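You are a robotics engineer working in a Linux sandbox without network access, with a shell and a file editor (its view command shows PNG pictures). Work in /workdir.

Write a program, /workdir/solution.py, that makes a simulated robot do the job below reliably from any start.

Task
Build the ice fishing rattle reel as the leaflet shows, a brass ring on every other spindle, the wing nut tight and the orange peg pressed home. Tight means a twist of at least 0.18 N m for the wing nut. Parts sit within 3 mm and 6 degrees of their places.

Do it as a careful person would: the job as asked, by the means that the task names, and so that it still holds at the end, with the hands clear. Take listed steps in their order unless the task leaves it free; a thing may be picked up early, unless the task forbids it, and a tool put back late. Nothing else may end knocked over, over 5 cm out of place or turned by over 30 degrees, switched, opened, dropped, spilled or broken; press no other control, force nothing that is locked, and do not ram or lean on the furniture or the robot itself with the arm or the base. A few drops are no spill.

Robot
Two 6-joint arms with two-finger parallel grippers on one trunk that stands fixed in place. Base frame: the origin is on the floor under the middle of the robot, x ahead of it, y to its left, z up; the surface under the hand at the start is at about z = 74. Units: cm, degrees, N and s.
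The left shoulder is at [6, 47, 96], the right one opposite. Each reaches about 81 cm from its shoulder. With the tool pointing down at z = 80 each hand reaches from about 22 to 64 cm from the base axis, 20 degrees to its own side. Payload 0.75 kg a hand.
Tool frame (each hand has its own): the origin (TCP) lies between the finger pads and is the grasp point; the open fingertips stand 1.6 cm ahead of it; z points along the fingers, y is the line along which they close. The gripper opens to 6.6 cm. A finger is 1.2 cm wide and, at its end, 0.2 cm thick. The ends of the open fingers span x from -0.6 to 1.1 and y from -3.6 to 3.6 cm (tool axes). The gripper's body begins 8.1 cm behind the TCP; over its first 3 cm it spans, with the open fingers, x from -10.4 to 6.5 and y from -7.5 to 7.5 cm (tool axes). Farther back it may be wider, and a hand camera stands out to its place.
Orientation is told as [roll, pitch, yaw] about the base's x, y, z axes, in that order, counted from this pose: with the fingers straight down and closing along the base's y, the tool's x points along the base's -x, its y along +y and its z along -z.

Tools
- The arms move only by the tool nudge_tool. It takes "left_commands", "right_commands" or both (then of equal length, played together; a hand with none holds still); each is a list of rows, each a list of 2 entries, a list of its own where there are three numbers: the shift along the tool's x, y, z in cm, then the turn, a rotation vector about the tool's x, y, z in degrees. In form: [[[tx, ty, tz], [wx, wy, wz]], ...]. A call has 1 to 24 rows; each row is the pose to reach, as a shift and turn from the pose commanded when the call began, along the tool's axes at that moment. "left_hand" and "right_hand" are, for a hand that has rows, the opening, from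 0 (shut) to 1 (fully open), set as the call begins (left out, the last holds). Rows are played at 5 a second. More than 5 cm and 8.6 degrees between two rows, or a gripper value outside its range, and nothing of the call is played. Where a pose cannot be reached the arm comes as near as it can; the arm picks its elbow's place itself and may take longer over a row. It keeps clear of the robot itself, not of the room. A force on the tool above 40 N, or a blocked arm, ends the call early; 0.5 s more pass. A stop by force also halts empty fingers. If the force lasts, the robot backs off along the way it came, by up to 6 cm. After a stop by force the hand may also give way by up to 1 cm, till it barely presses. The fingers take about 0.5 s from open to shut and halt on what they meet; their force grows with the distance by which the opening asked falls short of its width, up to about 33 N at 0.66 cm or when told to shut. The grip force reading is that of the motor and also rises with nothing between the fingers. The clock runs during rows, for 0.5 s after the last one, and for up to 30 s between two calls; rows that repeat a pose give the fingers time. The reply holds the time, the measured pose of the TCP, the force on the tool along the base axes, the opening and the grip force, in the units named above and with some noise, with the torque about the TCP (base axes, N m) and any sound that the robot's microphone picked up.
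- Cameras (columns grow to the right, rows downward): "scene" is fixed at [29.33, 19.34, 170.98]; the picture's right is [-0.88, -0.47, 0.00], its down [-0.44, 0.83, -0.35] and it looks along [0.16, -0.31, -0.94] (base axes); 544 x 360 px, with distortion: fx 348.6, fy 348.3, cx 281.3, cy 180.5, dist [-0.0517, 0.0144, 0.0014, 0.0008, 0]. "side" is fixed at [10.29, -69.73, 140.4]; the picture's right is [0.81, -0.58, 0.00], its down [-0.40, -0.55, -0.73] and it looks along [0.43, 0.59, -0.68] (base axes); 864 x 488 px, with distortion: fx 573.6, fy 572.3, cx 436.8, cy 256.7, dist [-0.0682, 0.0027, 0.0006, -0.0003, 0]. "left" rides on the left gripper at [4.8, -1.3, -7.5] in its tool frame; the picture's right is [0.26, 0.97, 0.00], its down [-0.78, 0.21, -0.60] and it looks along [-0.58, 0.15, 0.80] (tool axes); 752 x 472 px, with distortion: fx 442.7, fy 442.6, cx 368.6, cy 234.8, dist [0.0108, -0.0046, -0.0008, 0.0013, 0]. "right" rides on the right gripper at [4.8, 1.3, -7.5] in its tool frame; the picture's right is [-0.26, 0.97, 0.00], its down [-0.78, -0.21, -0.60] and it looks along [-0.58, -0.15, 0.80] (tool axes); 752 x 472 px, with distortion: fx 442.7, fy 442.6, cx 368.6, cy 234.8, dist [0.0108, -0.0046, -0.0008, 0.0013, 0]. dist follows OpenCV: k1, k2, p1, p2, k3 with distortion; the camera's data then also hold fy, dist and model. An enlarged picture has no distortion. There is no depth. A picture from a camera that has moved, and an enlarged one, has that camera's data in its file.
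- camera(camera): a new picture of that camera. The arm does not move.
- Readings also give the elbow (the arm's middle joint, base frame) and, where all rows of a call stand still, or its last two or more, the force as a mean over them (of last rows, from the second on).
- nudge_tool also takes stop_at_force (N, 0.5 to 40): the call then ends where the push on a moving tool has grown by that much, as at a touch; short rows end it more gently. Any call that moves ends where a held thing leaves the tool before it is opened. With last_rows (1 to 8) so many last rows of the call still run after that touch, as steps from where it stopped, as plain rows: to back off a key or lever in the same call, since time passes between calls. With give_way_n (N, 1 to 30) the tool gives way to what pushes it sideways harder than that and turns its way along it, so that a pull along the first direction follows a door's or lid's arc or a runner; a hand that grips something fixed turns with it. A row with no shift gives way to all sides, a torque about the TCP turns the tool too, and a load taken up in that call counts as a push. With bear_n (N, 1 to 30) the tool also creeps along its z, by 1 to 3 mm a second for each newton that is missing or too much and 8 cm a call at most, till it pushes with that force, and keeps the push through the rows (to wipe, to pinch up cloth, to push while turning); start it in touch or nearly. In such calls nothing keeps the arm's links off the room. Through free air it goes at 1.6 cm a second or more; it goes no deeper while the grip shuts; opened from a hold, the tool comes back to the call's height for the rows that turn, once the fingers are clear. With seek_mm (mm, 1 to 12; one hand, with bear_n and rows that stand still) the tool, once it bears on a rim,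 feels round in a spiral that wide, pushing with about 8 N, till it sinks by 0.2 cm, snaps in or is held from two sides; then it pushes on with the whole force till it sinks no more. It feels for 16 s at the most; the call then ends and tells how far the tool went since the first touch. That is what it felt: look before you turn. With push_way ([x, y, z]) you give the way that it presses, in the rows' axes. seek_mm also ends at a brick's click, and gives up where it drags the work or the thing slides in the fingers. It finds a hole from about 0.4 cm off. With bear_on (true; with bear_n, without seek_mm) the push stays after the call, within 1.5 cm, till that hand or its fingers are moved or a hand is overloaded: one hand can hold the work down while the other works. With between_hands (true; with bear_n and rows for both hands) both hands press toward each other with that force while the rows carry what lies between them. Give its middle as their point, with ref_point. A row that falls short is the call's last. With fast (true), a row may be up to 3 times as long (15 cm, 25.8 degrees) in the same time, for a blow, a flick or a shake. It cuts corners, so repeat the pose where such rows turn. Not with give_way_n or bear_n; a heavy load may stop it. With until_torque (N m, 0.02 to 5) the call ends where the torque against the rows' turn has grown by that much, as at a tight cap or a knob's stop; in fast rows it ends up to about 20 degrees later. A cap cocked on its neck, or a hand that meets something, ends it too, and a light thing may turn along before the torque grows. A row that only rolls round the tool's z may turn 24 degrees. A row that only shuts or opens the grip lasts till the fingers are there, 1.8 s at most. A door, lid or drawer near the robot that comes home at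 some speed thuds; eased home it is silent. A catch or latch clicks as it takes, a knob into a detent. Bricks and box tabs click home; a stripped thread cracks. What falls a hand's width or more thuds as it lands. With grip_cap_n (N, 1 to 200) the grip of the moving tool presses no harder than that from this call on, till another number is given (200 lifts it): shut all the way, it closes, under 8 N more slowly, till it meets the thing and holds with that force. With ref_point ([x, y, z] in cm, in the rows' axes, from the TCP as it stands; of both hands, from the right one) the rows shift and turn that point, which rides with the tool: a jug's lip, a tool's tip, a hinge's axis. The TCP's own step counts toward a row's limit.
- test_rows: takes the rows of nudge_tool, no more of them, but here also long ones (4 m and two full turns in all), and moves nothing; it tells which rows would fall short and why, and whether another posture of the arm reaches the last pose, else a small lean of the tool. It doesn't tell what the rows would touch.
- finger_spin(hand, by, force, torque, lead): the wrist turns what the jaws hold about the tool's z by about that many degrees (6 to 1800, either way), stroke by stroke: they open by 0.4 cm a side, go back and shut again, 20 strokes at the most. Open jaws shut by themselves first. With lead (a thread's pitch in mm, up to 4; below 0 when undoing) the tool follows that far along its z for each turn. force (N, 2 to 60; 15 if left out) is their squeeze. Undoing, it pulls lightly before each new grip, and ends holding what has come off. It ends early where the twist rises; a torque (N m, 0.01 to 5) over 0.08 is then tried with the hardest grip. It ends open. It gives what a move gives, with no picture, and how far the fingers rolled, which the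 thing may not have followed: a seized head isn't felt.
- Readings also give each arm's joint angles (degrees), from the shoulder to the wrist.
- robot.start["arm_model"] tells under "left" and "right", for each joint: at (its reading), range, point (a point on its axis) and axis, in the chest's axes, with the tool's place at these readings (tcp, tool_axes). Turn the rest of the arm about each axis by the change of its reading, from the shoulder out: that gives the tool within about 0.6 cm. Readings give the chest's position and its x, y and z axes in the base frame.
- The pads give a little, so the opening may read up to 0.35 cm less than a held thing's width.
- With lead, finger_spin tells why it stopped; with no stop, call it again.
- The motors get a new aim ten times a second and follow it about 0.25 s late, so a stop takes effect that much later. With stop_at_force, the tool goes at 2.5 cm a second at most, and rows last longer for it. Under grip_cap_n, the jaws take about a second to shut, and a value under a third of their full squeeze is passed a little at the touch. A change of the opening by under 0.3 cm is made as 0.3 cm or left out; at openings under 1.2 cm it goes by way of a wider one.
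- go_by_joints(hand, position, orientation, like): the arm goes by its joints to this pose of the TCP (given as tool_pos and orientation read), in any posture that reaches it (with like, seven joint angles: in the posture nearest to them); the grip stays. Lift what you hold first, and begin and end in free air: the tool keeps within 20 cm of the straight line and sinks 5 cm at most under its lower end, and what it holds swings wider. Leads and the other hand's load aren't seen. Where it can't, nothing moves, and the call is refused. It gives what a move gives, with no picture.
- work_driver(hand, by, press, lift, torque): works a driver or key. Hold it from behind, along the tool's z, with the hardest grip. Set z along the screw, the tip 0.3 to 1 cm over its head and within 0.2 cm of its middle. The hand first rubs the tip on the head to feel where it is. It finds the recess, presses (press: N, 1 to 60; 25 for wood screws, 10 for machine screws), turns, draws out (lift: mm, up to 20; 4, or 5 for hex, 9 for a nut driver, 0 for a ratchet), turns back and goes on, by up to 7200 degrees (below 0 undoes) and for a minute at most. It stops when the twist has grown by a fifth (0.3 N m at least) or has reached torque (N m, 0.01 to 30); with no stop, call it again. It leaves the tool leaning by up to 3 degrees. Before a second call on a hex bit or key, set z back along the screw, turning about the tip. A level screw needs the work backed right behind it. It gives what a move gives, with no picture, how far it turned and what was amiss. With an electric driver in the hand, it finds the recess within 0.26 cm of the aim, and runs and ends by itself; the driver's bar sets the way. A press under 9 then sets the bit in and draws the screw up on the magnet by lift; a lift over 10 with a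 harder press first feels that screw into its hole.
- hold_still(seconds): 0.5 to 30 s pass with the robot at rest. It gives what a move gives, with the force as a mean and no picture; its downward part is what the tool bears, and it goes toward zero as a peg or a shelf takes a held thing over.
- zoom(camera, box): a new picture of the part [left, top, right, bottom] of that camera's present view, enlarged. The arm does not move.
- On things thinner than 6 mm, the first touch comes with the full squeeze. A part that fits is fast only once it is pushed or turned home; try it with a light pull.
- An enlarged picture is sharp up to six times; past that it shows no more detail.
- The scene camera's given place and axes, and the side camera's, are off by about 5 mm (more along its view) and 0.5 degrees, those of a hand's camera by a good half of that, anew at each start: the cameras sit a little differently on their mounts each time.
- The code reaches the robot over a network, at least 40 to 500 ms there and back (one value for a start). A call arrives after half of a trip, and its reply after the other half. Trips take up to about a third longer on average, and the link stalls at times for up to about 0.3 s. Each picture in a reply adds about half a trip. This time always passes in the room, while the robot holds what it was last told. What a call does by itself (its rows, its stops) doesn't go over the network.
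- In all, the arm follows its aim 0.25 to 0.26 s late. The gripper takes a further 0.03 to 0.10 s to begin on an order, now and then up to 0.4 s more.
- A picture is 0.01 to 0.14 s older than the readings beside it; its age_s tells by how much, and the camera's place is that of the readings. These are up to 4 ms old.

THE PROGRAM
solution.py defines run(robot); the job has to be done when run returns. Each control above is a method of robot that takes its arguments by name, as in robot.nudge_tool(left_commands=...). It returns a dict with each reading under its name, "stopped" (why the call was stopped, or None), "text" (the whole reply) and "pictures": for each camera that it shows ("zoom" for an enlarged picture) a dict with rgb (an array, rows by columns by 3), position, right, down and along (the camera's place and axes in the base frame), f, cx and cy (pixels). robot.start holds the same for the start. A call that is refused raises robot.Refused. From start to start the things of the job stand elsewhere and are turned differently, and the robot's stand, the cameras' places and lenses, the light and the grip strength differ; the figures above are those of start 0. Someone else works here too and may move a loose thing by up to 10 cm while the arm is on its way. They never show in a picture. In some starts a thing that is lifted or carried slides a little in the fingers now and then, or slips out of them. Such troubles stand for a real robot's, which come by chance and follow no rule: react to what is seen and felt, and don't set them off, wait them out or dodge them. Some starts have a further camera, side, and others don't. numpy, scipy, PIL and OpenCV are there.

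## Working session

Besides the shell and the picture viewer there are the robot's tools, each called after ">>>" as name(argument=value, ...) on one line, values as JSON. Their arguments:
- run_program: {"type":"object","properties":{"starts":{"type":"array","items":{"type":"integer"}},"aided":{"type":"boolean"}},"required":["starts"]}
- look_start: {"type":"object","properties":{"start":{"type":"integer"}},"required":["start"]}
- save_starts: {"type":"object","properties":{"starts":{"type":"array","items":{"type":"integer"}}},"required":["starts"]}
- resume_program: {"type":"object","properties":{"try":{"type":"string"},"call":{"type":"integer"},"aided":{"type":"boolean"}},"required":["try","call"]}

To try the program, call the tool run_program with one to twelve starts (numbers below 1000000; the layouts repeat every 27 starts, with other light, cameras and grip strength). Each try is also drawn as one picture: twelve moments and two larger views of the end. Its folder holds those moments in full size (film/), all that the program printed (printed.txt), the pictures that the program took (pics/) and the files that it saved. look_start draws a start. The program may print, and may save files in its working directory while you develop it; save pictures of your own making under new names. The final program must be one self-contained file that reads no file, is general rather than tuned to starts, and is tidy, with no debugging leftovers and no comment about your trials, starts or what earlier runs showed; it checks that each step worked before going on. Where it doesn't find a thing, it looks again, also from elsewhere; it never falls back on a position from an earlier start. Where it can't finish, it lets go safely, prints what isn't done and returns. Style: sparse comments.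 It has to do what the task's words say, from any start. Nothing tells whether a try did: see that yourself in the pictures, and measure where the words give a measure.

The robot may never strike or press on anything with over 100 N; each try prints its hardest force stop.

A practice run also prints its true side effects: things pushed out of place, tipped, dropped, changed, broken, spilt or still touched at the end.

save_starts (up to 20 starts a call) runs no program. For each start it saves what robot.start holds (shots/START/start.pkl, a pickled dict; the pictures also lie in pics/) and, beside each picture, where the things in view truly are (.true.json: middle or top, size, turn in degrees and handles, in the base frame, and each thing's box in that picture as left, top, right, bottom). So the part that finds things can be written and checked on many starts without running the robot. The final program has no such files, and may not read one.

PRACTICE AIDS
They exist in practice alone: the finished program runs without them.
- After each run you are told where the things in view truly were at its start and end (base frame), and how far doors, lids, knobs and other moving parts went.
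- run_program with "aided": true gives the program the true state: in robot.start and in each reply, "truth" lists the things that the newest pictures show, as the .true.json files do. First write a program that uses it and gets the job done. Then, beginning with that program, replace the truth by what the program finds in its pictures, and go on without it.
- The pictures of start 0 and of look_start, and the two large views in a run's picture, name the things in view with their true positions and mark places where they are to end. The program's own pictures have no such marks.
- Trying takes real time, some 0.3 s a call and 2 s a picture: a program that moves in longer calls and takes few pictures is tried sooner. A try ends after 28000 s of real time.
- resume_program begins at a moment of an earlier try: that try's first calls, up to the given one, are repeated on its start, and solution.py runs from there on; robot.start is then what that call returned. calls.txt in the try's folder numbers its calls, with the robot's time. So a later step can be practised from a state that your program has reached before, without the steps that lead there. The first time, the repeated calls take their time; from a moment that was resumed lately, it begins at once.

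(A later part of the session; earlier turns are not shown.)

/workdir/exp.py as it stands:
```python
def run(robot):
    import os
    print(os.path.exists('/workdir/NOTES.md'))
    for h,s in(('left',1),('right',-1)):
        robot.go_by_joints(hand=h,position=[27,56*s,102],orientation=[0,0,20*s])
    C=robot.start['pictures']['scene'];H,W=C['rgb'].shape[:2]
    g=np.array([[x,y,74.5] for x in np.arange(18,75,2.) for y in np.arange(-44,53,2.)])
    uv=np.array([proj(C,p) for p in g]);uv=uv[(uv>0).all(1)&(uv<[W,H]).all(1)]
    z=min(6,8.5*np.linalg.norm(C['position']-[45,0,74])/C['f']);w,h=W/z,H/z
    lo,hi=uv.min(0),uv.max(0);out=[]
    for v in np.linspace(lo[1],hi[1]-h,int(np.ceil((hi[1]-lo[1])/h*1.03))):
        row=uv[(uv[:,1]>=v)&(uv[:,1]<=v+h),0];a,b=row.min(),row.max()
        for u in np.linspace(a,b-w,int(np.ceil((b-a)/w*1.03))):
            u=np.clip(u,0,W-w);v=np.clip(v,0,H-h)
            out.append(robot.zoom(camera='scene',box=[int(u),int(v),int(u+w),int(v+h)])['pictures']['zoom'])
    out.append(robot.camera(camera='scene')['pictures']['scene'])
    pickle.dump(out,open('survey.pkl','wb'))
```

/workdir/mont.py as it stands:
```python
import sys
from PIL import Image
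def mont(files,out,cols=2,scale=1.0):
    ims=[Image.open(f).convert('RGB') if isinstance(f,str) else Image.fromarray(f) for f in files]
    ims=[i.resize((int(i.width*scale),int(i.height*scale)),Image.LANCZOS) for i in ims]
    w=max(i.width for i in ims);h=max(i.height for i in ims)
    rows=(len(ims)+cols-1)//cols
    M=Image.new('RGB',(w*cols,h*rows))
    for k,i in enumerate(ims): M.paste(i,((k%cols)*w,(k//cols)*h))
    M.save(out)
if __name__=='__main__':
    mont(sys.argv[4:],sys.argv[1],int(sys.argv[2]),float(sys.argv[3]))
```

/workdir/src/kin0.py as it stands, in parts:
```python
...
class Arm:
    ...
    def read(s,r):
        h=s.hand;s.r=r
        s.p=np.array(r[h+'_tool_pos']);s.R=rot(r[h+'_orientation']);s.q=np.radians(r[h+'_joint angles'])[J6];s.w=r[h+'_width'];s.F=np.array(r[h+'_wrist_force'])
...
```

View /workdir/v/a.png

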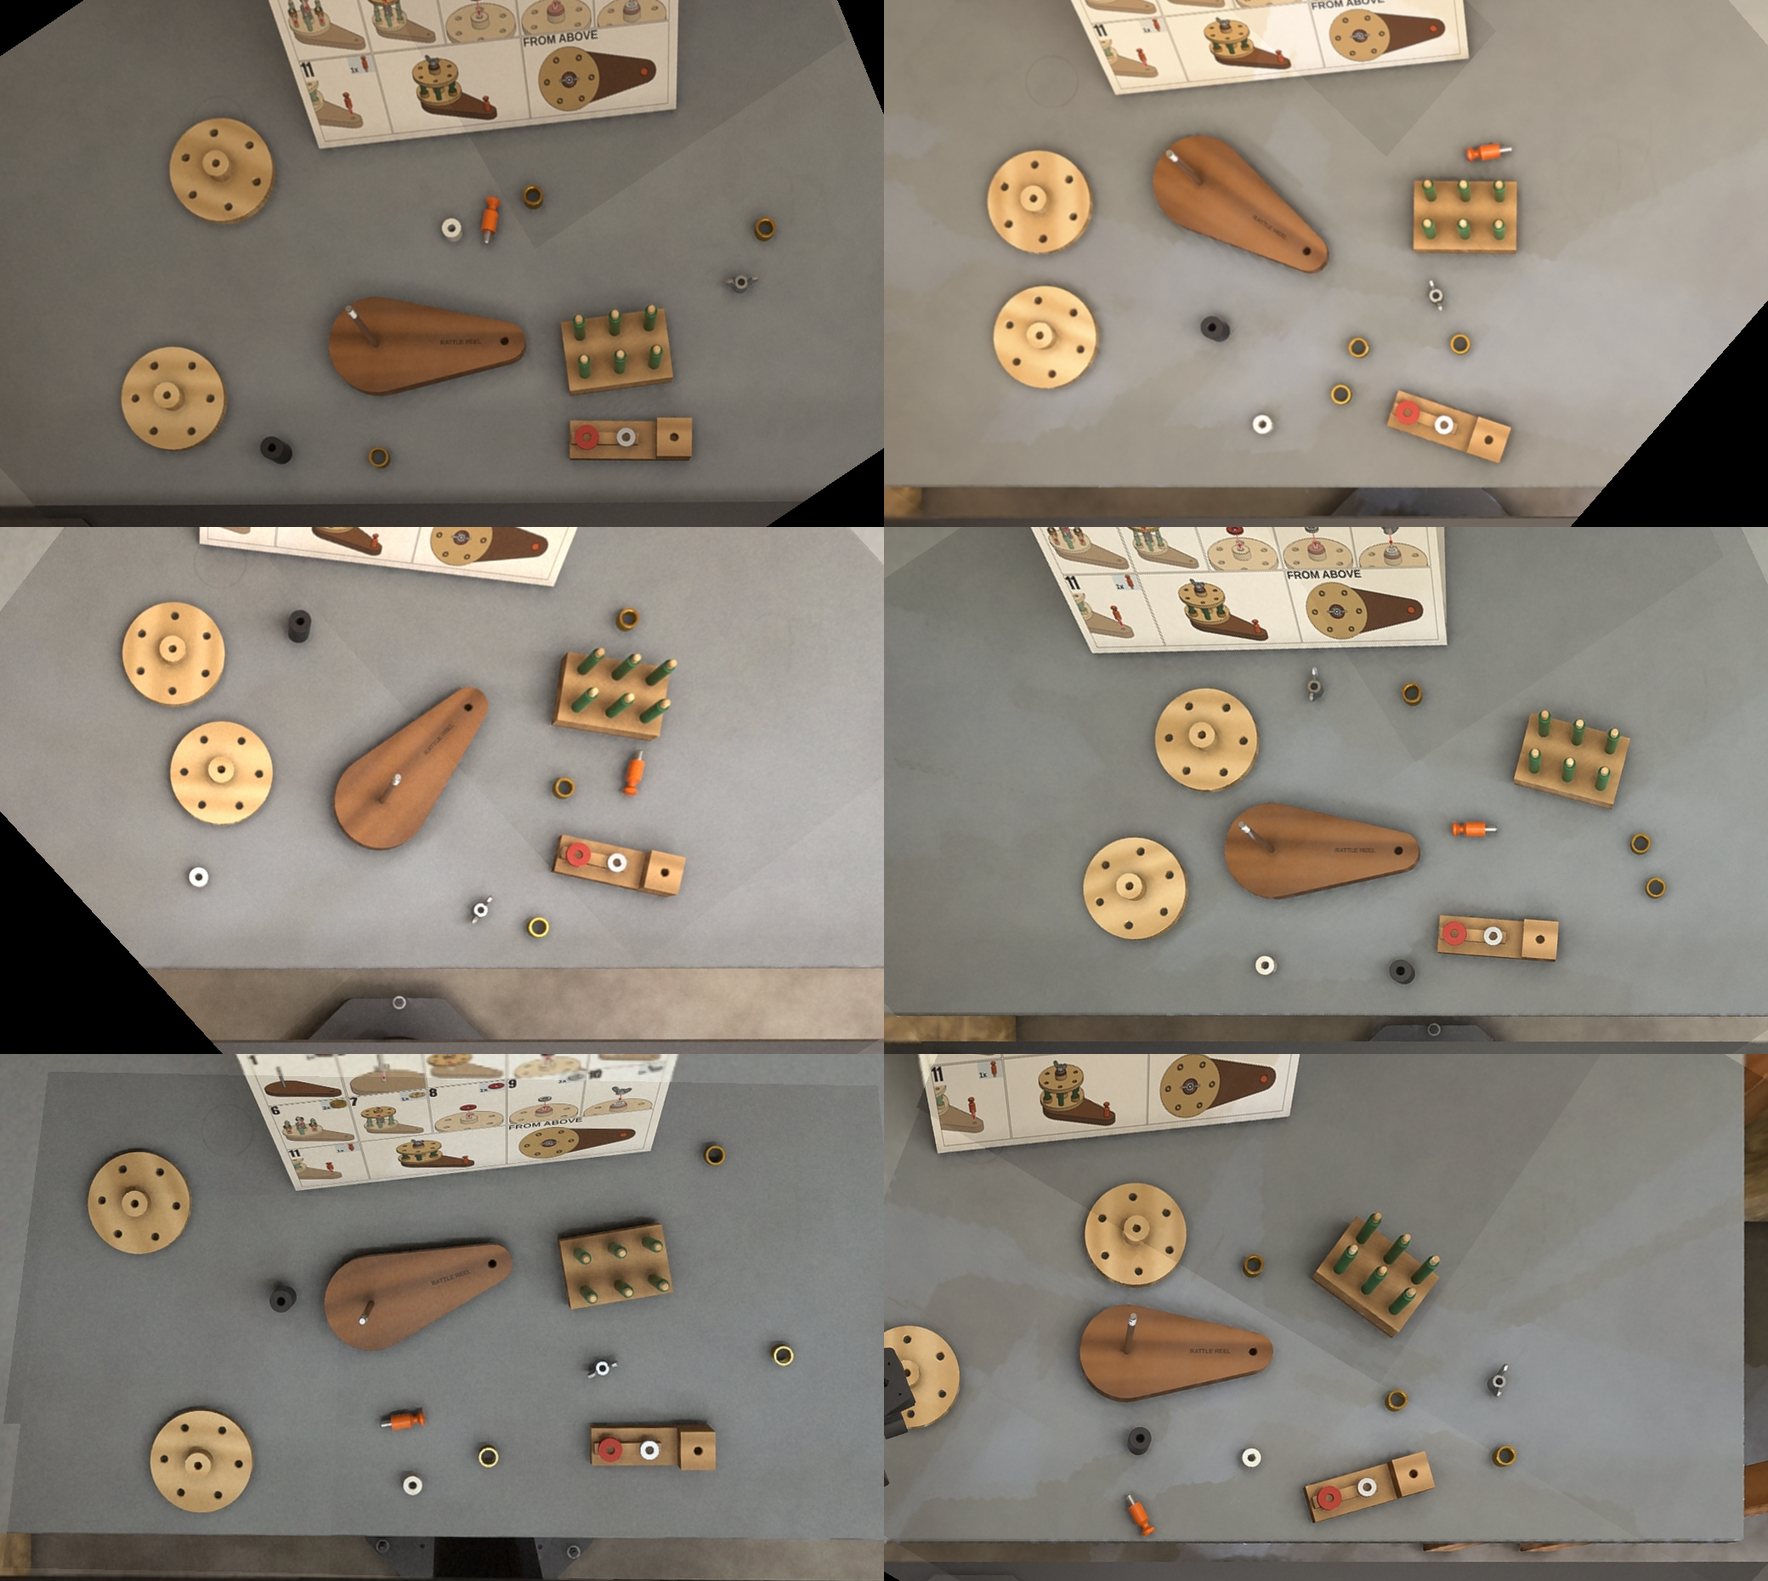

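```bash
cd /workdir; cat > src/10_geom.py <<'E'
"""Builds the rattle reel with both arms, guided by fitting the parts' shapes to the cameras' pictures.

Lengths are in cm and angles in radians; a pose is a 4 x 4 matrix.
"""
import itertools

import cv2
import numpy as np
from scipy.spatial import ConvexHull

DEG = np.pi / 180
UP = np.array([0., 0., 1.])
TABLE = 74.0


class Trouble(Exception):
    """A step did not work out."""


# ---------------------------------------------------------------- geometry

def expm(v):
    return cv2.Rodrigues(np.asarray(v, float))[0]


def logm(R):
    v = np.array([R[2, 1] - R[1, 2], R[0, 2] - R[2, 0], R[1, 0] - R[0, 1]]) / 2
    s = np.linalg.norm(v)
    angle = np.arctan2(s, (np.trace(R) - 1) / 2)
    return v * angle / max(s, 1e-12) if angle < 3 else cv2.Rodrigues(np.array(R))[0].ravel()


def ry(a):
    c, s = np.cos(a), np.sin(a)
    return np.array([[c, 0, s], [0, 1, 0], [-s, 0, c]])


def rz(a):
    c, s = np.cos(a), np.sin(a)
    return np.array([[c, -s, 0], [s, c, 0], [0, 0, 1]])


def pose(p=(0, 0, 0), R=None):
    T = np.eye(4)
    T[:3, 3] = p
    if R is not None:
        T[:3, :3] = R
    return T


def inv(T):
    return pose(-T[:3, :3].T @ T[:3, 3], T[:3, :3].T)


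def apply(T, P):
    return np.asarray(P, float) @ T[:3, :3].T + T[:3, 3]


def bump(T, x):
    return T @ pose(x[:3], expm(x[3:6]))


def offset(A, B):
    """The x for which bump(A, x) is B."""
    D = inv(A) @ B
    return np.r_[D[:3, 3], logm(D[:3, :3])]


def shifted(T, d):
    return pose(T[:3, 3] + d, T[:3, :3])


def unit(v):
    return v / (np.linalg.norm(v, axis=-1, keepdims=True) + 1e-12)


def turn_onto(a, b):
    w = np.cross(unit(a), unit(b))
    return expm(unit(w) * np.arctan2(np.linalg.norm(w), unit(a) @ unit(b)))


def wrap(a, period=2 * np.pi):
    return (a + period / 2) % period - period / 2


def bearing(v):
    return np.arctan2(v[1], v[0])


def heading(a):
    return np.array([np.cos(a), np.sin(a), 0.])


def lean(T):
    return np.arccos(np.clip(T[2, 2], -1, 1))


def yaw_of(T):
    return bearing((turn_onto(T[:3, 2], UP) @ T[:3, :3])[:, 0])


def upright(x, y, z, yaw=0.):
    return pose((x, y, z), rz(yaw))


def facing(azimuth, tilt):
    """Tool axes: fingers down, then tipped forward by tilt toward the azimuth."""
    return rz(azimuth) @ ry(np.pi - tilt)


E
cat > src/20_models.py <<'E'
# ---------------------------------------------------------------- shapes

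class Lathe:
    """A turned solid about z: outer and inner profile as (radius, height), and six holes on a circle."""

    def __init__(self, outer, inner=None, holes=None):
        self.outer = np.array(outer, float)
        self.inner = None if inner is None else np.array(inner, float)
        self.holes = None if holes is None else np.array(holes, float)
        self.radius, self.low, self.high = self.outer[:, 0].max(), self.outer[0, 1], self.outer[-1, 1]
        circles = [(0, 0, r, z) for r, z in list(outer) + list(inner or [])]
        circles += [(x, y, r, z) for x, y, _ in HOLES for r, z in holes or []]
        P, D = [], []
        for x, y, r, z in circles:
            a = np.linspace(0, 2 * np.pi, int(18 + 26 * r), endpoint=False)
            P.append(np.c_[x + r * np.cos(a), y + r * np.sin(a), z + 0 * a])
            D.append(np.c_[-np.sin(a), np.cos(a), 0 * a])
        self.creases = np.vstack(P), np.vstack(D)

    def inside(self, P, e=.012):
        z, r = P[..., 2], np.hypot(P[..., 0], P[..., 1])
        rs, zs = self.outer.T
        m = (z > self.low + e) & (z < self.high - e)
        m &= r < np.minimum(np.interp(z + e, zs, rs), np.interp(z - e, zs, rs)) - e
        if self.inner is not None:
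            m &= r > np.interp(z, self.inner[:, 1], self.inner[:, 0]) + e
        if self.holes is not None:
            a = wrap(np.arctan2(P[..., 1], P[..., 0]), np.pi / 3)
            m &= np.hypot(r * np.cos(a) - CAGE, r * np.sin(a)) > np.interp(z, self.holes[:, 1], self.holes[:, 0]) + e
        return m

    def hides(self, P, eye):
        d = eye - P + 1e-9
        a, b = (d[:, :2] ** 2).sum(1), (P[:, :2] * d[:, :2]).sum(1)
        root = np.sqrt(np.maximum(b * b - a * ((P[:, :2] ** 2).sum(1) - self.radius ** 2), 0))
        u, v = (self.low - P[:, 2]) / d[:, 2], (self.high - P[:, 2]) / d[:, 2]
        t0 = np.maximum(np.maximum((-b - root) / a, np.minimum(u, v)), 0)
        t1 = np.minimum(np.minimum((-b + root) / a, np.maximum(u, v)), 1)
        hit = t1 > t0
        t = t0[hit, None] + (t1 - t0)[hit, None] * np.r_[np.geomspace(.005, .1, 7), np.linspace(.16, .98, 13)]
        hit[hit] = self.inside(P[hit, None] + d[hit, None] * t[..., None]).any(1)
        return hit

    def edges(self, eye):
        P, D = [self.creases[0]], [self.creases[1]]
        for (r0, z0), (r1, z1) in zip(self.outer[:-1], self.outer[1:]):
            c = (r0 + (r1 - r0) * (eye[2] - z0) / (z1 - z0)) / (np.hypot(eye[0], eye[1]) + 1e-9)
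            if z1 - z0 < .19 or abs(c) >= 1:
                continue
            t = np.linspace(.1, .9, int(2 + 6 * (z1 - z0)))[:, None]
            for side in (1, -1):
                h = heading(bearing(eye) + side * np.arccos(c))
                a, b = r0 * h + z0 * UP, r1 * h + z1 * UP
                P.append(a + t * (b - a))
                D.append(0 * t + unit(b - a))
        return np.vstack(P), np.vstack(D)


class Block:
    """The convex hull of some corners."""

    def __init__(self, corners, density=3.):
        self.corners = np.array(corners, float)
        hull = ConvexHull(self.corners)
        self.planes = np.unique(hull.equations.round(6), axis=0)
        P, D, N = [], [], []
        for i, (face, others) in enumerate(zip(hull.simplices, hull.neighbors)):
            for k, j in enumerate(others):
                normals = hull.equations[[i, j], :3]
                if j > i and normals[0] @ normals[1] < .9995:
                    a, b = self.corners[np.delete(face, k)]
                    n = int(np.ceil(np.linalg.norm(b - a) * density))
                    P += [a + (b - a) * (m + .5) / n for m in range(n)]
                    D += [unit(b - a)] * n
                    N += [normals] * n
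        self.points, self.ways, self.normals = np.array(P), np.array(D), np.array(N)
        self.sharp = (self.normals[:, 0] * self.normals[:, 1]).sum(1) < .8

    def distance(self, P):
        return (P @ self.planes[:, :3].T + self.planes[:, 3]).max(-1)

    def hides(self, P, eye):
        depth = P @ self.planes[:, :3].T + self.planes[:, 3] + .012
        rate = (eye - P) @ self.planes[:, :3].T + 1e-12
        t = -depth / rate
        return np.where(rate < 0, t, 0).max(1).clip(0) < np.where(rate > 0, t, 1).min(1).clip(max=1)

    def edges(self, eye):
        front = np.einsum('ijk,ik->ij', self.normals, eye - self.points) > 0
        use = (front[:, 0] != front[:, 1]) | (self.sharp & front[:, 0])
        return self.points[use], self.ways[use]


class Group:
    """Several shapes, each at its pose."""

    def __init__(self, *members):
        self.members = [m if isinstance(m, tuple) else (m, np.eye(4)) for m in members]

    def hides(self, P, eye):
        hidden = np.zeros(len(P), bool)
        for shape, T in self.members:
            back = inv(T)
            hidden |= shape.hides(apply(back, P), apply(back, eye))
        return hidden

    def edges(self, eye):
        found = [(shape.edges(apply(inv(T), eye)), T) for shape, T in self.members]
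        return np.vstack([apply(T, e[0]) for e, T in found]), np.vstack([e[1] @ T[:3, :3].T for e, T in found])


def box(xs, ys, zs):
    return Block(list(itertools.product(xs, ys, zs)))


def bore(r, h, c):
    return [(r + c, 0), (r, c), (r, h - c), (r + c, h)]


def tube(outer, inner, h, c_outer, c_inner):
    return Lathe(bore(outer, h, c_outer)[:0] + [(outer - c_outer, 0), (outer, c_outer), (outer, h - c_outer),
                                                (outer - c_outer, h)], bore(inner, h, c_inner))


CAGE = 4.4
HOLES = [CAGE * heading(k * np.pi / 3) for k in range(6)]
E
cat > src/30_vision.py <<'E'
# ---------------------------------------------------------------- pictures

class Picture:
    def __init__(self, data):
        self.rgb = np.ascontiguousarray(data['rgb'])
        self.size = np.array(self.rgb.shape[1::-1])
        self.f = np.array([data['f'], data.get('fy', data['f'])])
        self.centre = np.array([data['cx'], data['cy']])
        self.dist = data.get('dist')
        u, _, v = np.linalg.svd(np.array([data['right'], data['down'], data['along']]).T)
        self.T = pose(data['position'], u @ v)
        self.tone = cv2.GaussianBlur(20 * np.sqrt(self.rgb.astype('f4') + 8), (0, 0), .7)

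    def pixel(self, P):
        """Pixels of points given in the camera's frame."""
        u = P[..., :2] / np.maximum(P[..., 2:], .1)
        if self.dist is not None:
            k, x, y = self.dist, u[..., 0], u[..., 1]
            r = np.minimum(x * x + y * y, 2)
            g = 1 + r * (k[0] + r * (k[1] + r * k[4]))
            u = np.stack([x * g + 2 * k[2] * x * y + k[3] * (r + 2 * x * x),
                          y * g + k[2] * (r + 2 * y * y) + 2 * k[3] * x * y], -1)
        return u * self.f + self.centre

    def shows(self, uv, margin=0):
        return ((uv >= margin) & (uv <= self.size - 1 - margin)).all(-1)

    def outline(self, shape, T, cover):
        """The edge points of a shape at T that are in sight, and their directions."""
        eye = inv(T)[:3, 3]
        P, D = shape.edges(eye)
        C = apply(T, P)
        use = self.shows(self.pixel(C), 4) & (C[:, 2] > 1)
        use[use] = ~shape.hides(P[use], eye)
        use[use] = ~cover.hides(C[use], np.zeros(3))
        return P[use], D[use]

    def trace(self, T, P, D):
        uv = self.pixel(apply(T, P))
        along = unit(self.pixel(apply(T, P + .01 * D)) - uv)
        return uv, np.c_[-along[:, 1], along[:, 0]]

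    def crossings(self, uv, across, reach):
        """Offset and strength of the picture's edges along each point's normal."""
        steps = np.arange(-reach - 2, reach + 3)
        line = uv[:, None] + across[:, None] * steps[:, None]
        along = np.c_[across[:, 1], -across[:, 0]][:, None]
        profile = sum(sample(self.tone, line + k * along) for k in (-3, -1.5, 0, 1.5, 3)) / 5
        slope = np.linalg.norm(profile[:, 2:] - profile[:, :-2], axis=2) / 3.5
        a, b, c = slope[:, :-2], slope[:, 1:-1], slope[:, 2:]
        peak = (b > a) & (b >= c)
        return steps[2:-2] + np.where(peak, .5 * (a - c) / np.minimum(a - 2 * b + c, -1e-6), 0), b * peak

    def floor(self):
        """The edge strength that grain alone gives."""
        grain = self.tone[2::4, 2:] - self.tone[2::4, :-2]
        return .35 + .45 * np.percentile(np.linalg.norm(grain, axis=2), 35)

    def search(self, shape, guesses, cover, reach):
        """Slides the outline of each guess over the picture; gives the poses that lie best on its edges."""
        step = int(np.clip(self.f[0] / guesses[0][2, 3] / 22, 1, 5))
        small = cv2.GaussianBlur(cv2.resize(self.tone, None, fx=1 / step, fy=1 / step,
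                                            interpolation=cv2.INTER_AREA), (0, 0), .8)
        gx, gy = cv2.Sobel(small, -1, 1, 0) / 8, cv2.Sobel(small, -1, 0, 1) / 8
        slopes = [np.linalg.norm(gx * np.cos(a) + gy * np.sin(a), axis=2) for a in np.arange(8) * np.pi / 8]
        slopes = [np.sqrt(np.minimum(s, 12)) for s in slopes]
        r = int(reach / step) + 1
        maps = [np.pad(slopes[k] - .6 * slopes[(k + 4) % 8], r + 2) for k in range(8)]
        found = []
        for T in guesses:
            P, D = self.outline(shape, T, cover)
            if len(P) < 12:
                continue
            uv, across = self.trace(T, P[::1 + len(P) // 300], D[::1 + len(P) // 300])
            ways = np.round(np.arctan2(across[:, 1], across[:, 0]) / np.pi * 8).astype(int) % 8
            spots = np.round((uv + .5) / step + 1.5).astype(int)
            score = sum(maps[k][v:v + 2 * r + 1, u:u + 2 * r + 1] for (u, v), k in zip(spots, ways)) / len(uv)
            for _ in range(2):
                v, u = np.unravel_index(score.argmax(), score.shape)
                ray = apply(T, P.mean(0))
                goal = ray / ray[2] + np.r_[np.array([u - r, v - r]) * step / self.f, 0]
                found.append((score[v, u], pose(R=turn_onto(ray, goal)) @ T))
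                score[max(v - 4, 0):v + 5, max(u - 4, 0):u + 5] = -9
        return [T for _, T in sorted(found, key=lambda f: -f[0])]

    def fit(self, shape, T, expected, spread, cover):
        """Draws the outline onto the picture's edges, starting at T, under a prior of covariance spread.

        Gives the pose, the information that the edges hold about it, and the share of the outline that was met.
        """
        prior, floor = np.linalg.inv(spread), self.floor()
        coarse = np.clip(self.f[0] / T[2, 3] * .09, 3, 12)
        for n, gate in enumerate(np.r_[np.geomspace(coarse, 1.1, 7), 1, 1]):
            if n in (0, 2, 5):
                P, D = self.outline(shape, T, cover)
                if len(P) < 12:
                    return T, np.zeros((6, 6)), 0.
            uv, across = self.trace(T, P, D)
            C = apply(T, P)
            g = across * self.f / C[:, 2:]
            g = np.c_[g, -(g * C[:, :2]).sum(1) / C[:, 2]] @ T[:3, :3]
            J = np.c_[g, np.cross(P, g)]
            where, strength = self.crossings(uv, across, int(2 * gate + 2))
            worth = np.sqrt(np.clip(strength - floor, 0, 10) / 10)
            rows, x, pull = np.arange(len(P)), np.zeros(6), offset(T, expected)
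            for _ in range(4):
                weights = worth * np.exp(-.5 * ((where - (J @ x)[:, None]) / gate) ** 2)
                best = weights.argmax(1)
                w = weights[rows, best] * .5 / gate ** 2
                info = J.T @ (J * w[:, None])
                x = np.linalg.solve(info + prior, J.T @ (w * where[rows, best]) + prior @ pull)
            T = bump(T, x)
        met = (np.abs(where - (J @ x)[:, None]) < 1.2) & (strength > 1.5 * floor)
        return T, info, met.any(1).mean()


def sample(image, uv):
    uv = uv.astype('f4')
    return cv2.remap(image, uv[..., 0], uv[..., 1], cv2.INTER_LINEAR, borderMode=cv2.BORDER_REPLICATE)


E
cat > lib.py <<'E'
import glob,os,pickle,sys
sys.path.insert(0,'/workdir')
for _f in sorted(glob.glob('/workdir/src/[0-9]*.py')): exec(compile(open(_f).read(),_f,'exec'))
from mont import mont
np.set_printoptions(precision=2,suppress=True,linewidth=200)
def draw(pic,shape,T,im=None,cover=None,col=(0,255,255)):
    im=pic.rgb.copy() if im is None else im
    P,D=pic.outline(shape,T,cover or Group())
    for u,v in np.round(pic.pixel(apply(T,P))).astype(int): im[v:v+2,u:u+2]=col
    return im
def rect(pic,T,xr,yr,z=0,S=40,grid=1,plane='xy',gamma=1):
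    a,b=np.meshgrid(np.arange(xr[0],xr[1],1/S),np.arange(yr[1],yr[0],-1/S))
    P=np.stack([a,b,a*0+z] if plane=='xy' else [a,a*0+z,b] if plane=='xz' else [a*0+z,a,b],-1)
    im=sample(pic.rgb,pic.pixel(apply(T,P)));im=(255*(im/255.)**gamma).astype('u1')
    for x in np.arange(np.ceil(xr[0]/grid)*grid,xr[1],grid):
        for y in np.arange(np.ceil(yr[0]/grid)*grid,yr[1],grid):
            cv2.circle(im,(int(round((x-xr[0])*S)),int(round((yr[1]-y)*S))),3 if abs(x)+abs(y)<1e-6 else 1,(0,255,255) if abs(x*y)>1e-6 else (255,0,255),-1)
    return im
E
cat > m5.py <<'E'
from lib import *
ps=[Picture(d) for d in pickle.load(open('runs/009_start36/survey.pkl','rb'))]
def best(P): return max(ps[:-1],key=lambda p:-np.abs(p.pixel(apply(inv(p.T),P))/p.size-.5).max())
ims=[]
a=-71*DEG;W=upright(*(np.array([50.9,9.7,74])-5.85*heading(a)),a);p=best(apply(W,[6,0,2]));ims.append(rect(p,inv(p.T)@W,(-7,19),(-7,7),2,30))
W=upright(53.45,-13.2,74,-80*DEG);p=best(W[:3,3]);ims.append(rect(p,inv(p.T)@W,(-13,13),(-7,7),2.2,30))
W=upright(32.3,-12.5,74,-89*DEG);p=best(apply(W,[4,0,2]));ims.append(rect(p,inv(p.T)@W,(-7,19),(-7,7),2,30))
o=pickle.load(open('runs/007_start0/shots.pkl','rb'))
s=o[13];p=Picture(s['pic']);X=inv(pose(s['p'],s['R']))@p.T;X=bump(X,np.r_[.13,.14,.05,np.array([.33,.19,.16])*DEG])
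f=[rect(p,inv(X),(-3,3),(-4,3),y,60,.5,'xz',.5) for y in (3.305,-3.305)];ims.append(np.hstack(f))
mont(ims,'v/a.png',2)
E
python3 m5.py
```

```text
(no output)
```

View /workdir/v/a.png

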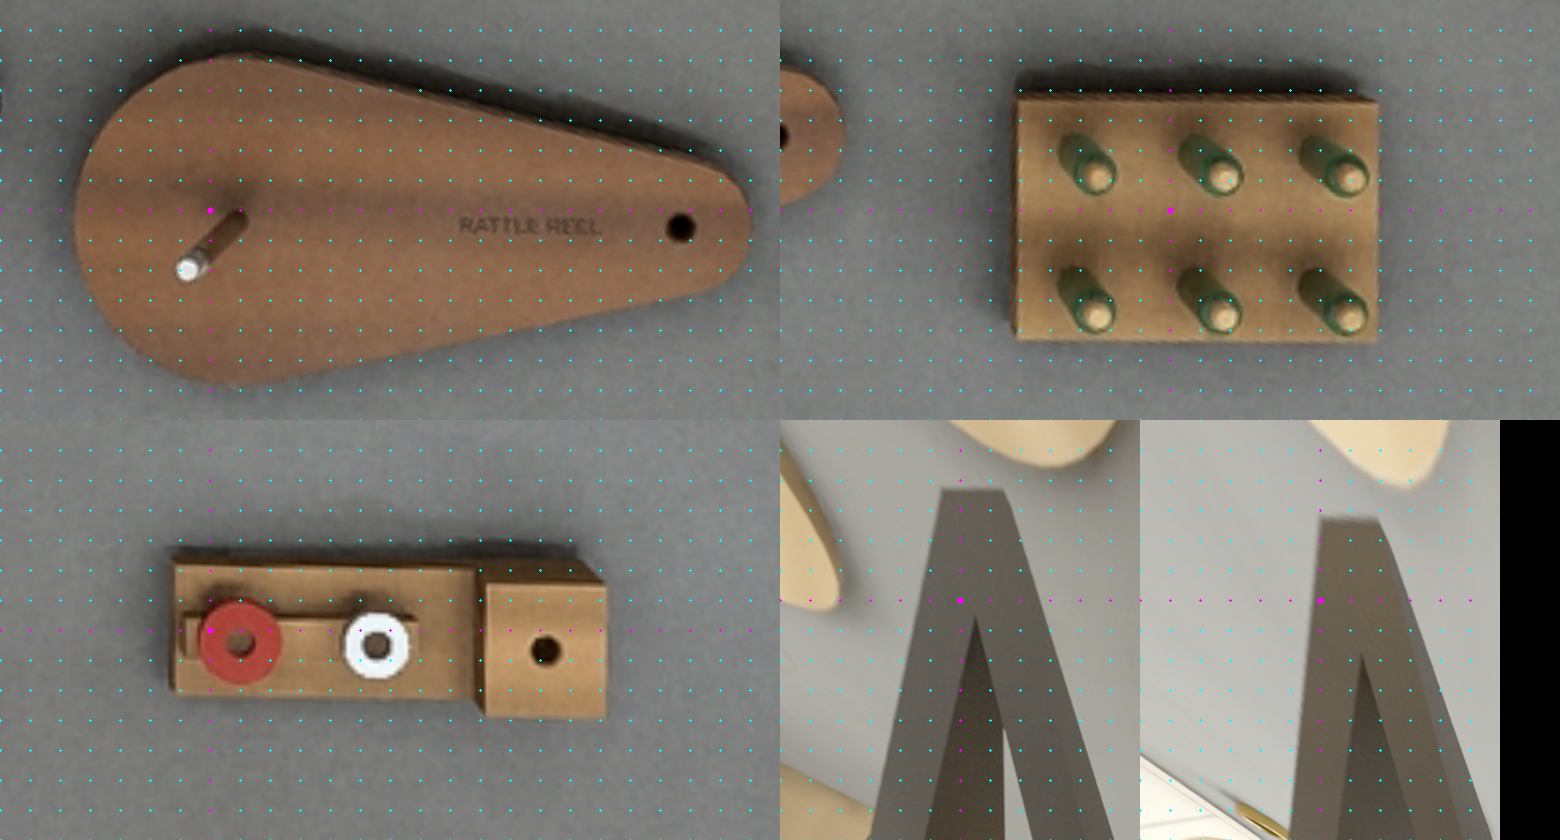

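```bash
cd /workdir && ls && wc -l src/* && cat src/10_geom.py src/20_models.py
```

```text
exp.py
lib.py
m1.py
m2.py
m3.py
m4.py
m5.py
mont.py
pics
plot.py
runs
s1.py
shots
showlog.py
solution.py
src
start0
t0.py
t1.py
t2.py
v
  110 src/10_geom.py
  126 src/20_models.py
  121 src/30_vision.py
   93 src/kin0.py
  105 src/vis0.py
  555 total
"""Builds the rattle reel with both arms, guided by fitting the parts' shapes to the cameras' pictures.

Lengths are in cm and angles in radians; a pose is a 4 x 4 matrix.
"""
import itertools

import cv2
import numpy as np
from scipy.spatial import ConvexHull

DEG = np.pi / 180
UP = np.array([0., 0., 1.])
TABLE = 74.0


class Trouble(Exception):
    """A step did not work out."""


# ---------------------------------------------------------------- geometry

def expm(v):
    return cv2.Rodrigues(np.asarray(v, float))[0]


def logm(R):
    v = np.array([R[2, 1] - R[1, 2], R[0, 2] - R[2, 0], R[1, 0] - R[0, 1]]) / 2
    s = np.linalg.norm(v)
    angle = np.arctan2(s, (np.trace(R) - 1) / 2)
    return v * angle / max(s, 1e-12) if angle < 3 else cv2.Rodrigues(np.array(R))[0].ravel()


def ry(a):
    c, s = np.cos(a), np.sin(a)
    return np.array([[c, 0, s], [0, 1, 0], [-s, 0, c]])


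def rz(a):
    c, s = np.cos(a), np.sin(a)
    return np.array([[c, -s, 0], [s, c, 0], [0, 0, 1]])


def pose(p=(0, 0, 0), R=None):
    T = np.eye(4)
    T[:3, 3] = p
    if R is not None:
        T[:3, :3] = R
    return T


def inv(T):
    return pose(-T[:3, :3].T @ T[:3, 3], T[:3, :3].T)


def apply(T, P):
    return np.asarray(P, float) @ T[:3, :3].T + T[:3, 3]


def bump(T, x):
    return T @ pose(x[:3], expm(x[3:6]))


def offset(A, B):
    """The x for which bump(A, x) is B."""
    D = inv(A) @ B
    return np.r_[D[:3, 3], logm(D[:3, :3])]


def shifted(T, d):
    return pose(T[:3, 3] + d, T[:3, :3])


def unit(v):
    return v / (np.linalg.norm(v, axis=-1, keepdims=True) + 1e-12)


def turn_onto(a, b):
    w = np.cross(unit(a), unit(b))
    return expm(unit(w) * np.arctan2(np.linalg.norm(w), unit(a) @ unit(b)))


def wrap(a, period=2 * np.pi):
    return (a + period / 2) % period - period / 2


def bearing(v):
    return np.arctan2(v[1], v[0])


def heading(a):
    return np.array([np.cos(a), np.sin(a), 0.])


def lean(T):
    return np.arccos(np.clip(T[2, 2], -1, 1))


def yaw_of(T):
    return bearing((turn_onto(T[:3, 2], UP) @ T[:3, :3])[:, 0])


def upright(x, y, z, yaw=0.):
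    return pose((x, y, z), rz(yaw))


def facing(azimuth, tilt):
    """Tool axes: fingers down, then tipped forward by tilt toward the azimuth."""
    return rz(azimuth) @ ry(np.pi - tilt)


# ---------------------------------------------------------------- shapes

class Lathe:
    """A turned solid about z: outer and inner profile as (radius, height), and six holes on a circle."""

    def __init__(self, outer, inner=None, holes=None):
        self.outer = np.array(outer, float)
        self.inner = None if inner is None else np.array(inner, float)
        self.holes = None if holes is None else np.array(holes, float)
        self.radius, self.low, self.high = self.outer[:, 0].max(), self.outer[0, 1], self.outer[-1, 1]
        circles = [(0, 0, r, z) for r, z in list(outer) + list(inner or [])]
        circles += [(x, y, r, z) for x, y, _ in HOLES for r, z in holes or []]
        P, D = [], []
        for x, y, r, z in circles:
            a = np.linspace(0, 2 * np.pi, int(18 + 26 * r), endpoint=False)
            P.append(np.c_[x + r * np.cos(a), y + r * np.sin(a), z + 0 * a])
            D.append(np.c_[-np.sin(a), np.cos(a), 0 * a])
        self.creases = np.vstack(P), np.vstack(D)

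    def inside(self, P, e=.012):
        z, r = P[..., 2], np.hypot(P[..., 0], P[..., 1])
        rs, zs = self.outer.T
        m = (z > self.low + e) & (z < self.high - e)
        m &= r < np.minimum(np.interp(z + e, zs, rs), np.interp(z - e, zs, rs)) - e
        if self.inner is not None:
            m &= r > np.interp(z, self.inner[:, 1], self.inner[:, 0]) + e
        if self.holes is not None:
            a = wrap(np.arctan2(P[..., 1], P[..., 0]), np.pi / 3)
            m &= np.hypot(r * np.cos(a) - CAGE, r * np.sin(a)) > np.interp(z, self.holes[:, 1], self.holes[:, 0]) + e
        return m

    def hides(self, P, eye):
        d = eye - P + 1e-9
        a, b = (d[:, :2] ** 2).sum(1), (P[:, :2] * d[:, :2]).sum(1)
        root = np.sqrt(np.maximum(b * b - a * ((P[:, :2] ** 2).sum(1) - self.radius ** 2), 0))
        u, v = (self.low - P[:, 2]) / d[:, 2], (self.high - P[:, 2]) / d[:, 2]
        t0 = np.maximum(np.maximum((-b - root) / a, np.minimum(u, v)), 0)
        t1 = np.minimum(np.minimum((-b + root) / a, np.maximum(u, v)), 1)
        hit = t1 > t0
        t = t0[hit, None] + (t1 - t0)[hit, None] * np.r_[np.geomspace(.005, .1, 7), np.linspace(.16, .98, 13)]
        hit[hit] = self.inside(P[hit, None] + d[hit, None] * t[..., None]).any(1)
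        return hit

    def edges(self, eye):
        P, D = [self.creases[0]], [self.creases[1]]
        for (r0, z0), (r1, z1) in zip(self.outer[:-1], self.outer[1:]):
            c = (r0 + (r1 - r0) * (eye[2] - z0) / (z1 - z0)) / (np.hypot(eye[0], eye[1]) + 1e-9)
            if z1 - z0 < .19 or abs(c) >= 1:
                continue
            t = np.linspace(.1, .9, int(2 + 6 * (z1 - z0)))[:, None]
            for side in (1, -1):
                h = heading(bearing(eye) + side * np.arccos(c))
                a, b = r0 * h + z0 * UP, r1 * h + z1 * UP
                P.append(a + t * (b - a))
                D.append(0 * t + unit(b - a))
        return np.vstack(P), np.vstack(D)


class Block:
    """The convex hull of some corners."""

    def __init__(self, corners, density=3.):
        self.corners = np.array(corners, float)
        hull = ConvexHull(self.corners)
        self.planes = np.unique(hull.equations.round(6), axis=0)
        P, D, N = [], [], []
        for i, (face, others) in enumerate(zip(hull.simplices, hull.neighbors)):
            for k, j in enumerate(others):
                normals = hull.equations[[i, j], :3]
                if j > i and normals[0] @ normals[1] < .9995:
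                    a, b = self.corners[np.delete(face, k)]
                    n = int(np.ceil(np.linalg.norm(b - a) * density))
                    P += [a + (b - a) * (m + .5) / n for m in range(n)]
                    D += [unit(b - a)] * n
                    N += [normals] * n
        self.points, self.ways, self.normals = np.array(P), np.array(D), np.array(N)
        self.sharp = (self.normals[:, 0] * self.normals[:, 1]).sum(1) < .8

    def distance(self, P):
        return (P @ self.planes[:, :3].T + self.planes[:, 3]).max(-1)

    def hides(self, P, eye):
        depth = P @ self.planes[:, :3].T + self.planes[:, 3] + .012
        rate = (eye - P) @ self.planes[:, :3].T + 1e-12
        t = -depth / rate
        return np.where(rate < 0, t, 0).max(1).clip(0) < np.where(rate > 0, t, 1).min(1).clip(max=1)

    def edges(self, eye):
        front = np.einsum('ijk,ik->ij', self.normals, eye - self.points) > 0
        use = (front[:, 0] != front[:, 1]) | (self.sharp & front[:, 0])
        return self.points[use], self.ways[use]


class Group:
    """Several shapes, each at its pose."""

    def __init__(self, *members):
        self.members = [m if isinstance(m, tuple) else (m, np.eye(4)) for m in members]

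    def hides(self, P, eye):
        hidden = np.zeros(len(P), bool)
        for shape, T in self.members:
            back = inv(T)
            hidden |= shape.hides(apply(back, P), apply(back, eye))
        return hidden

    def edges(self, eye):
        found = [(shape.edges(apply(inv(T), eye)), T) for shape, T in self.members]
        return np.vstack([apply(T, e[0]) for e, T in found]), np.vstack([e[1] @ T[:3, :3].T for e, T in found])


def box(xs, ys, zs):
    return Block(list(itertools.product(xs, ys, zs)))


def bore(r, h, c):
    return [(r + c, 0), (r, c), (r, h - c), (r + c, h)]


def tube(outer, inner, h, c_outer, c_inner):
    return Lathe(bore(outer, h, c_outer)[:0] + [(outer - c_outer, 0), (outer, c_outer), (outer, h - c_outer),
                                                (outer - c_outer, h)], bore(inner, h, c_inner))


CAGE = 4.4
HOLES = [CAGE * heading(k * np.pi / 3) for k in range(6)]
```

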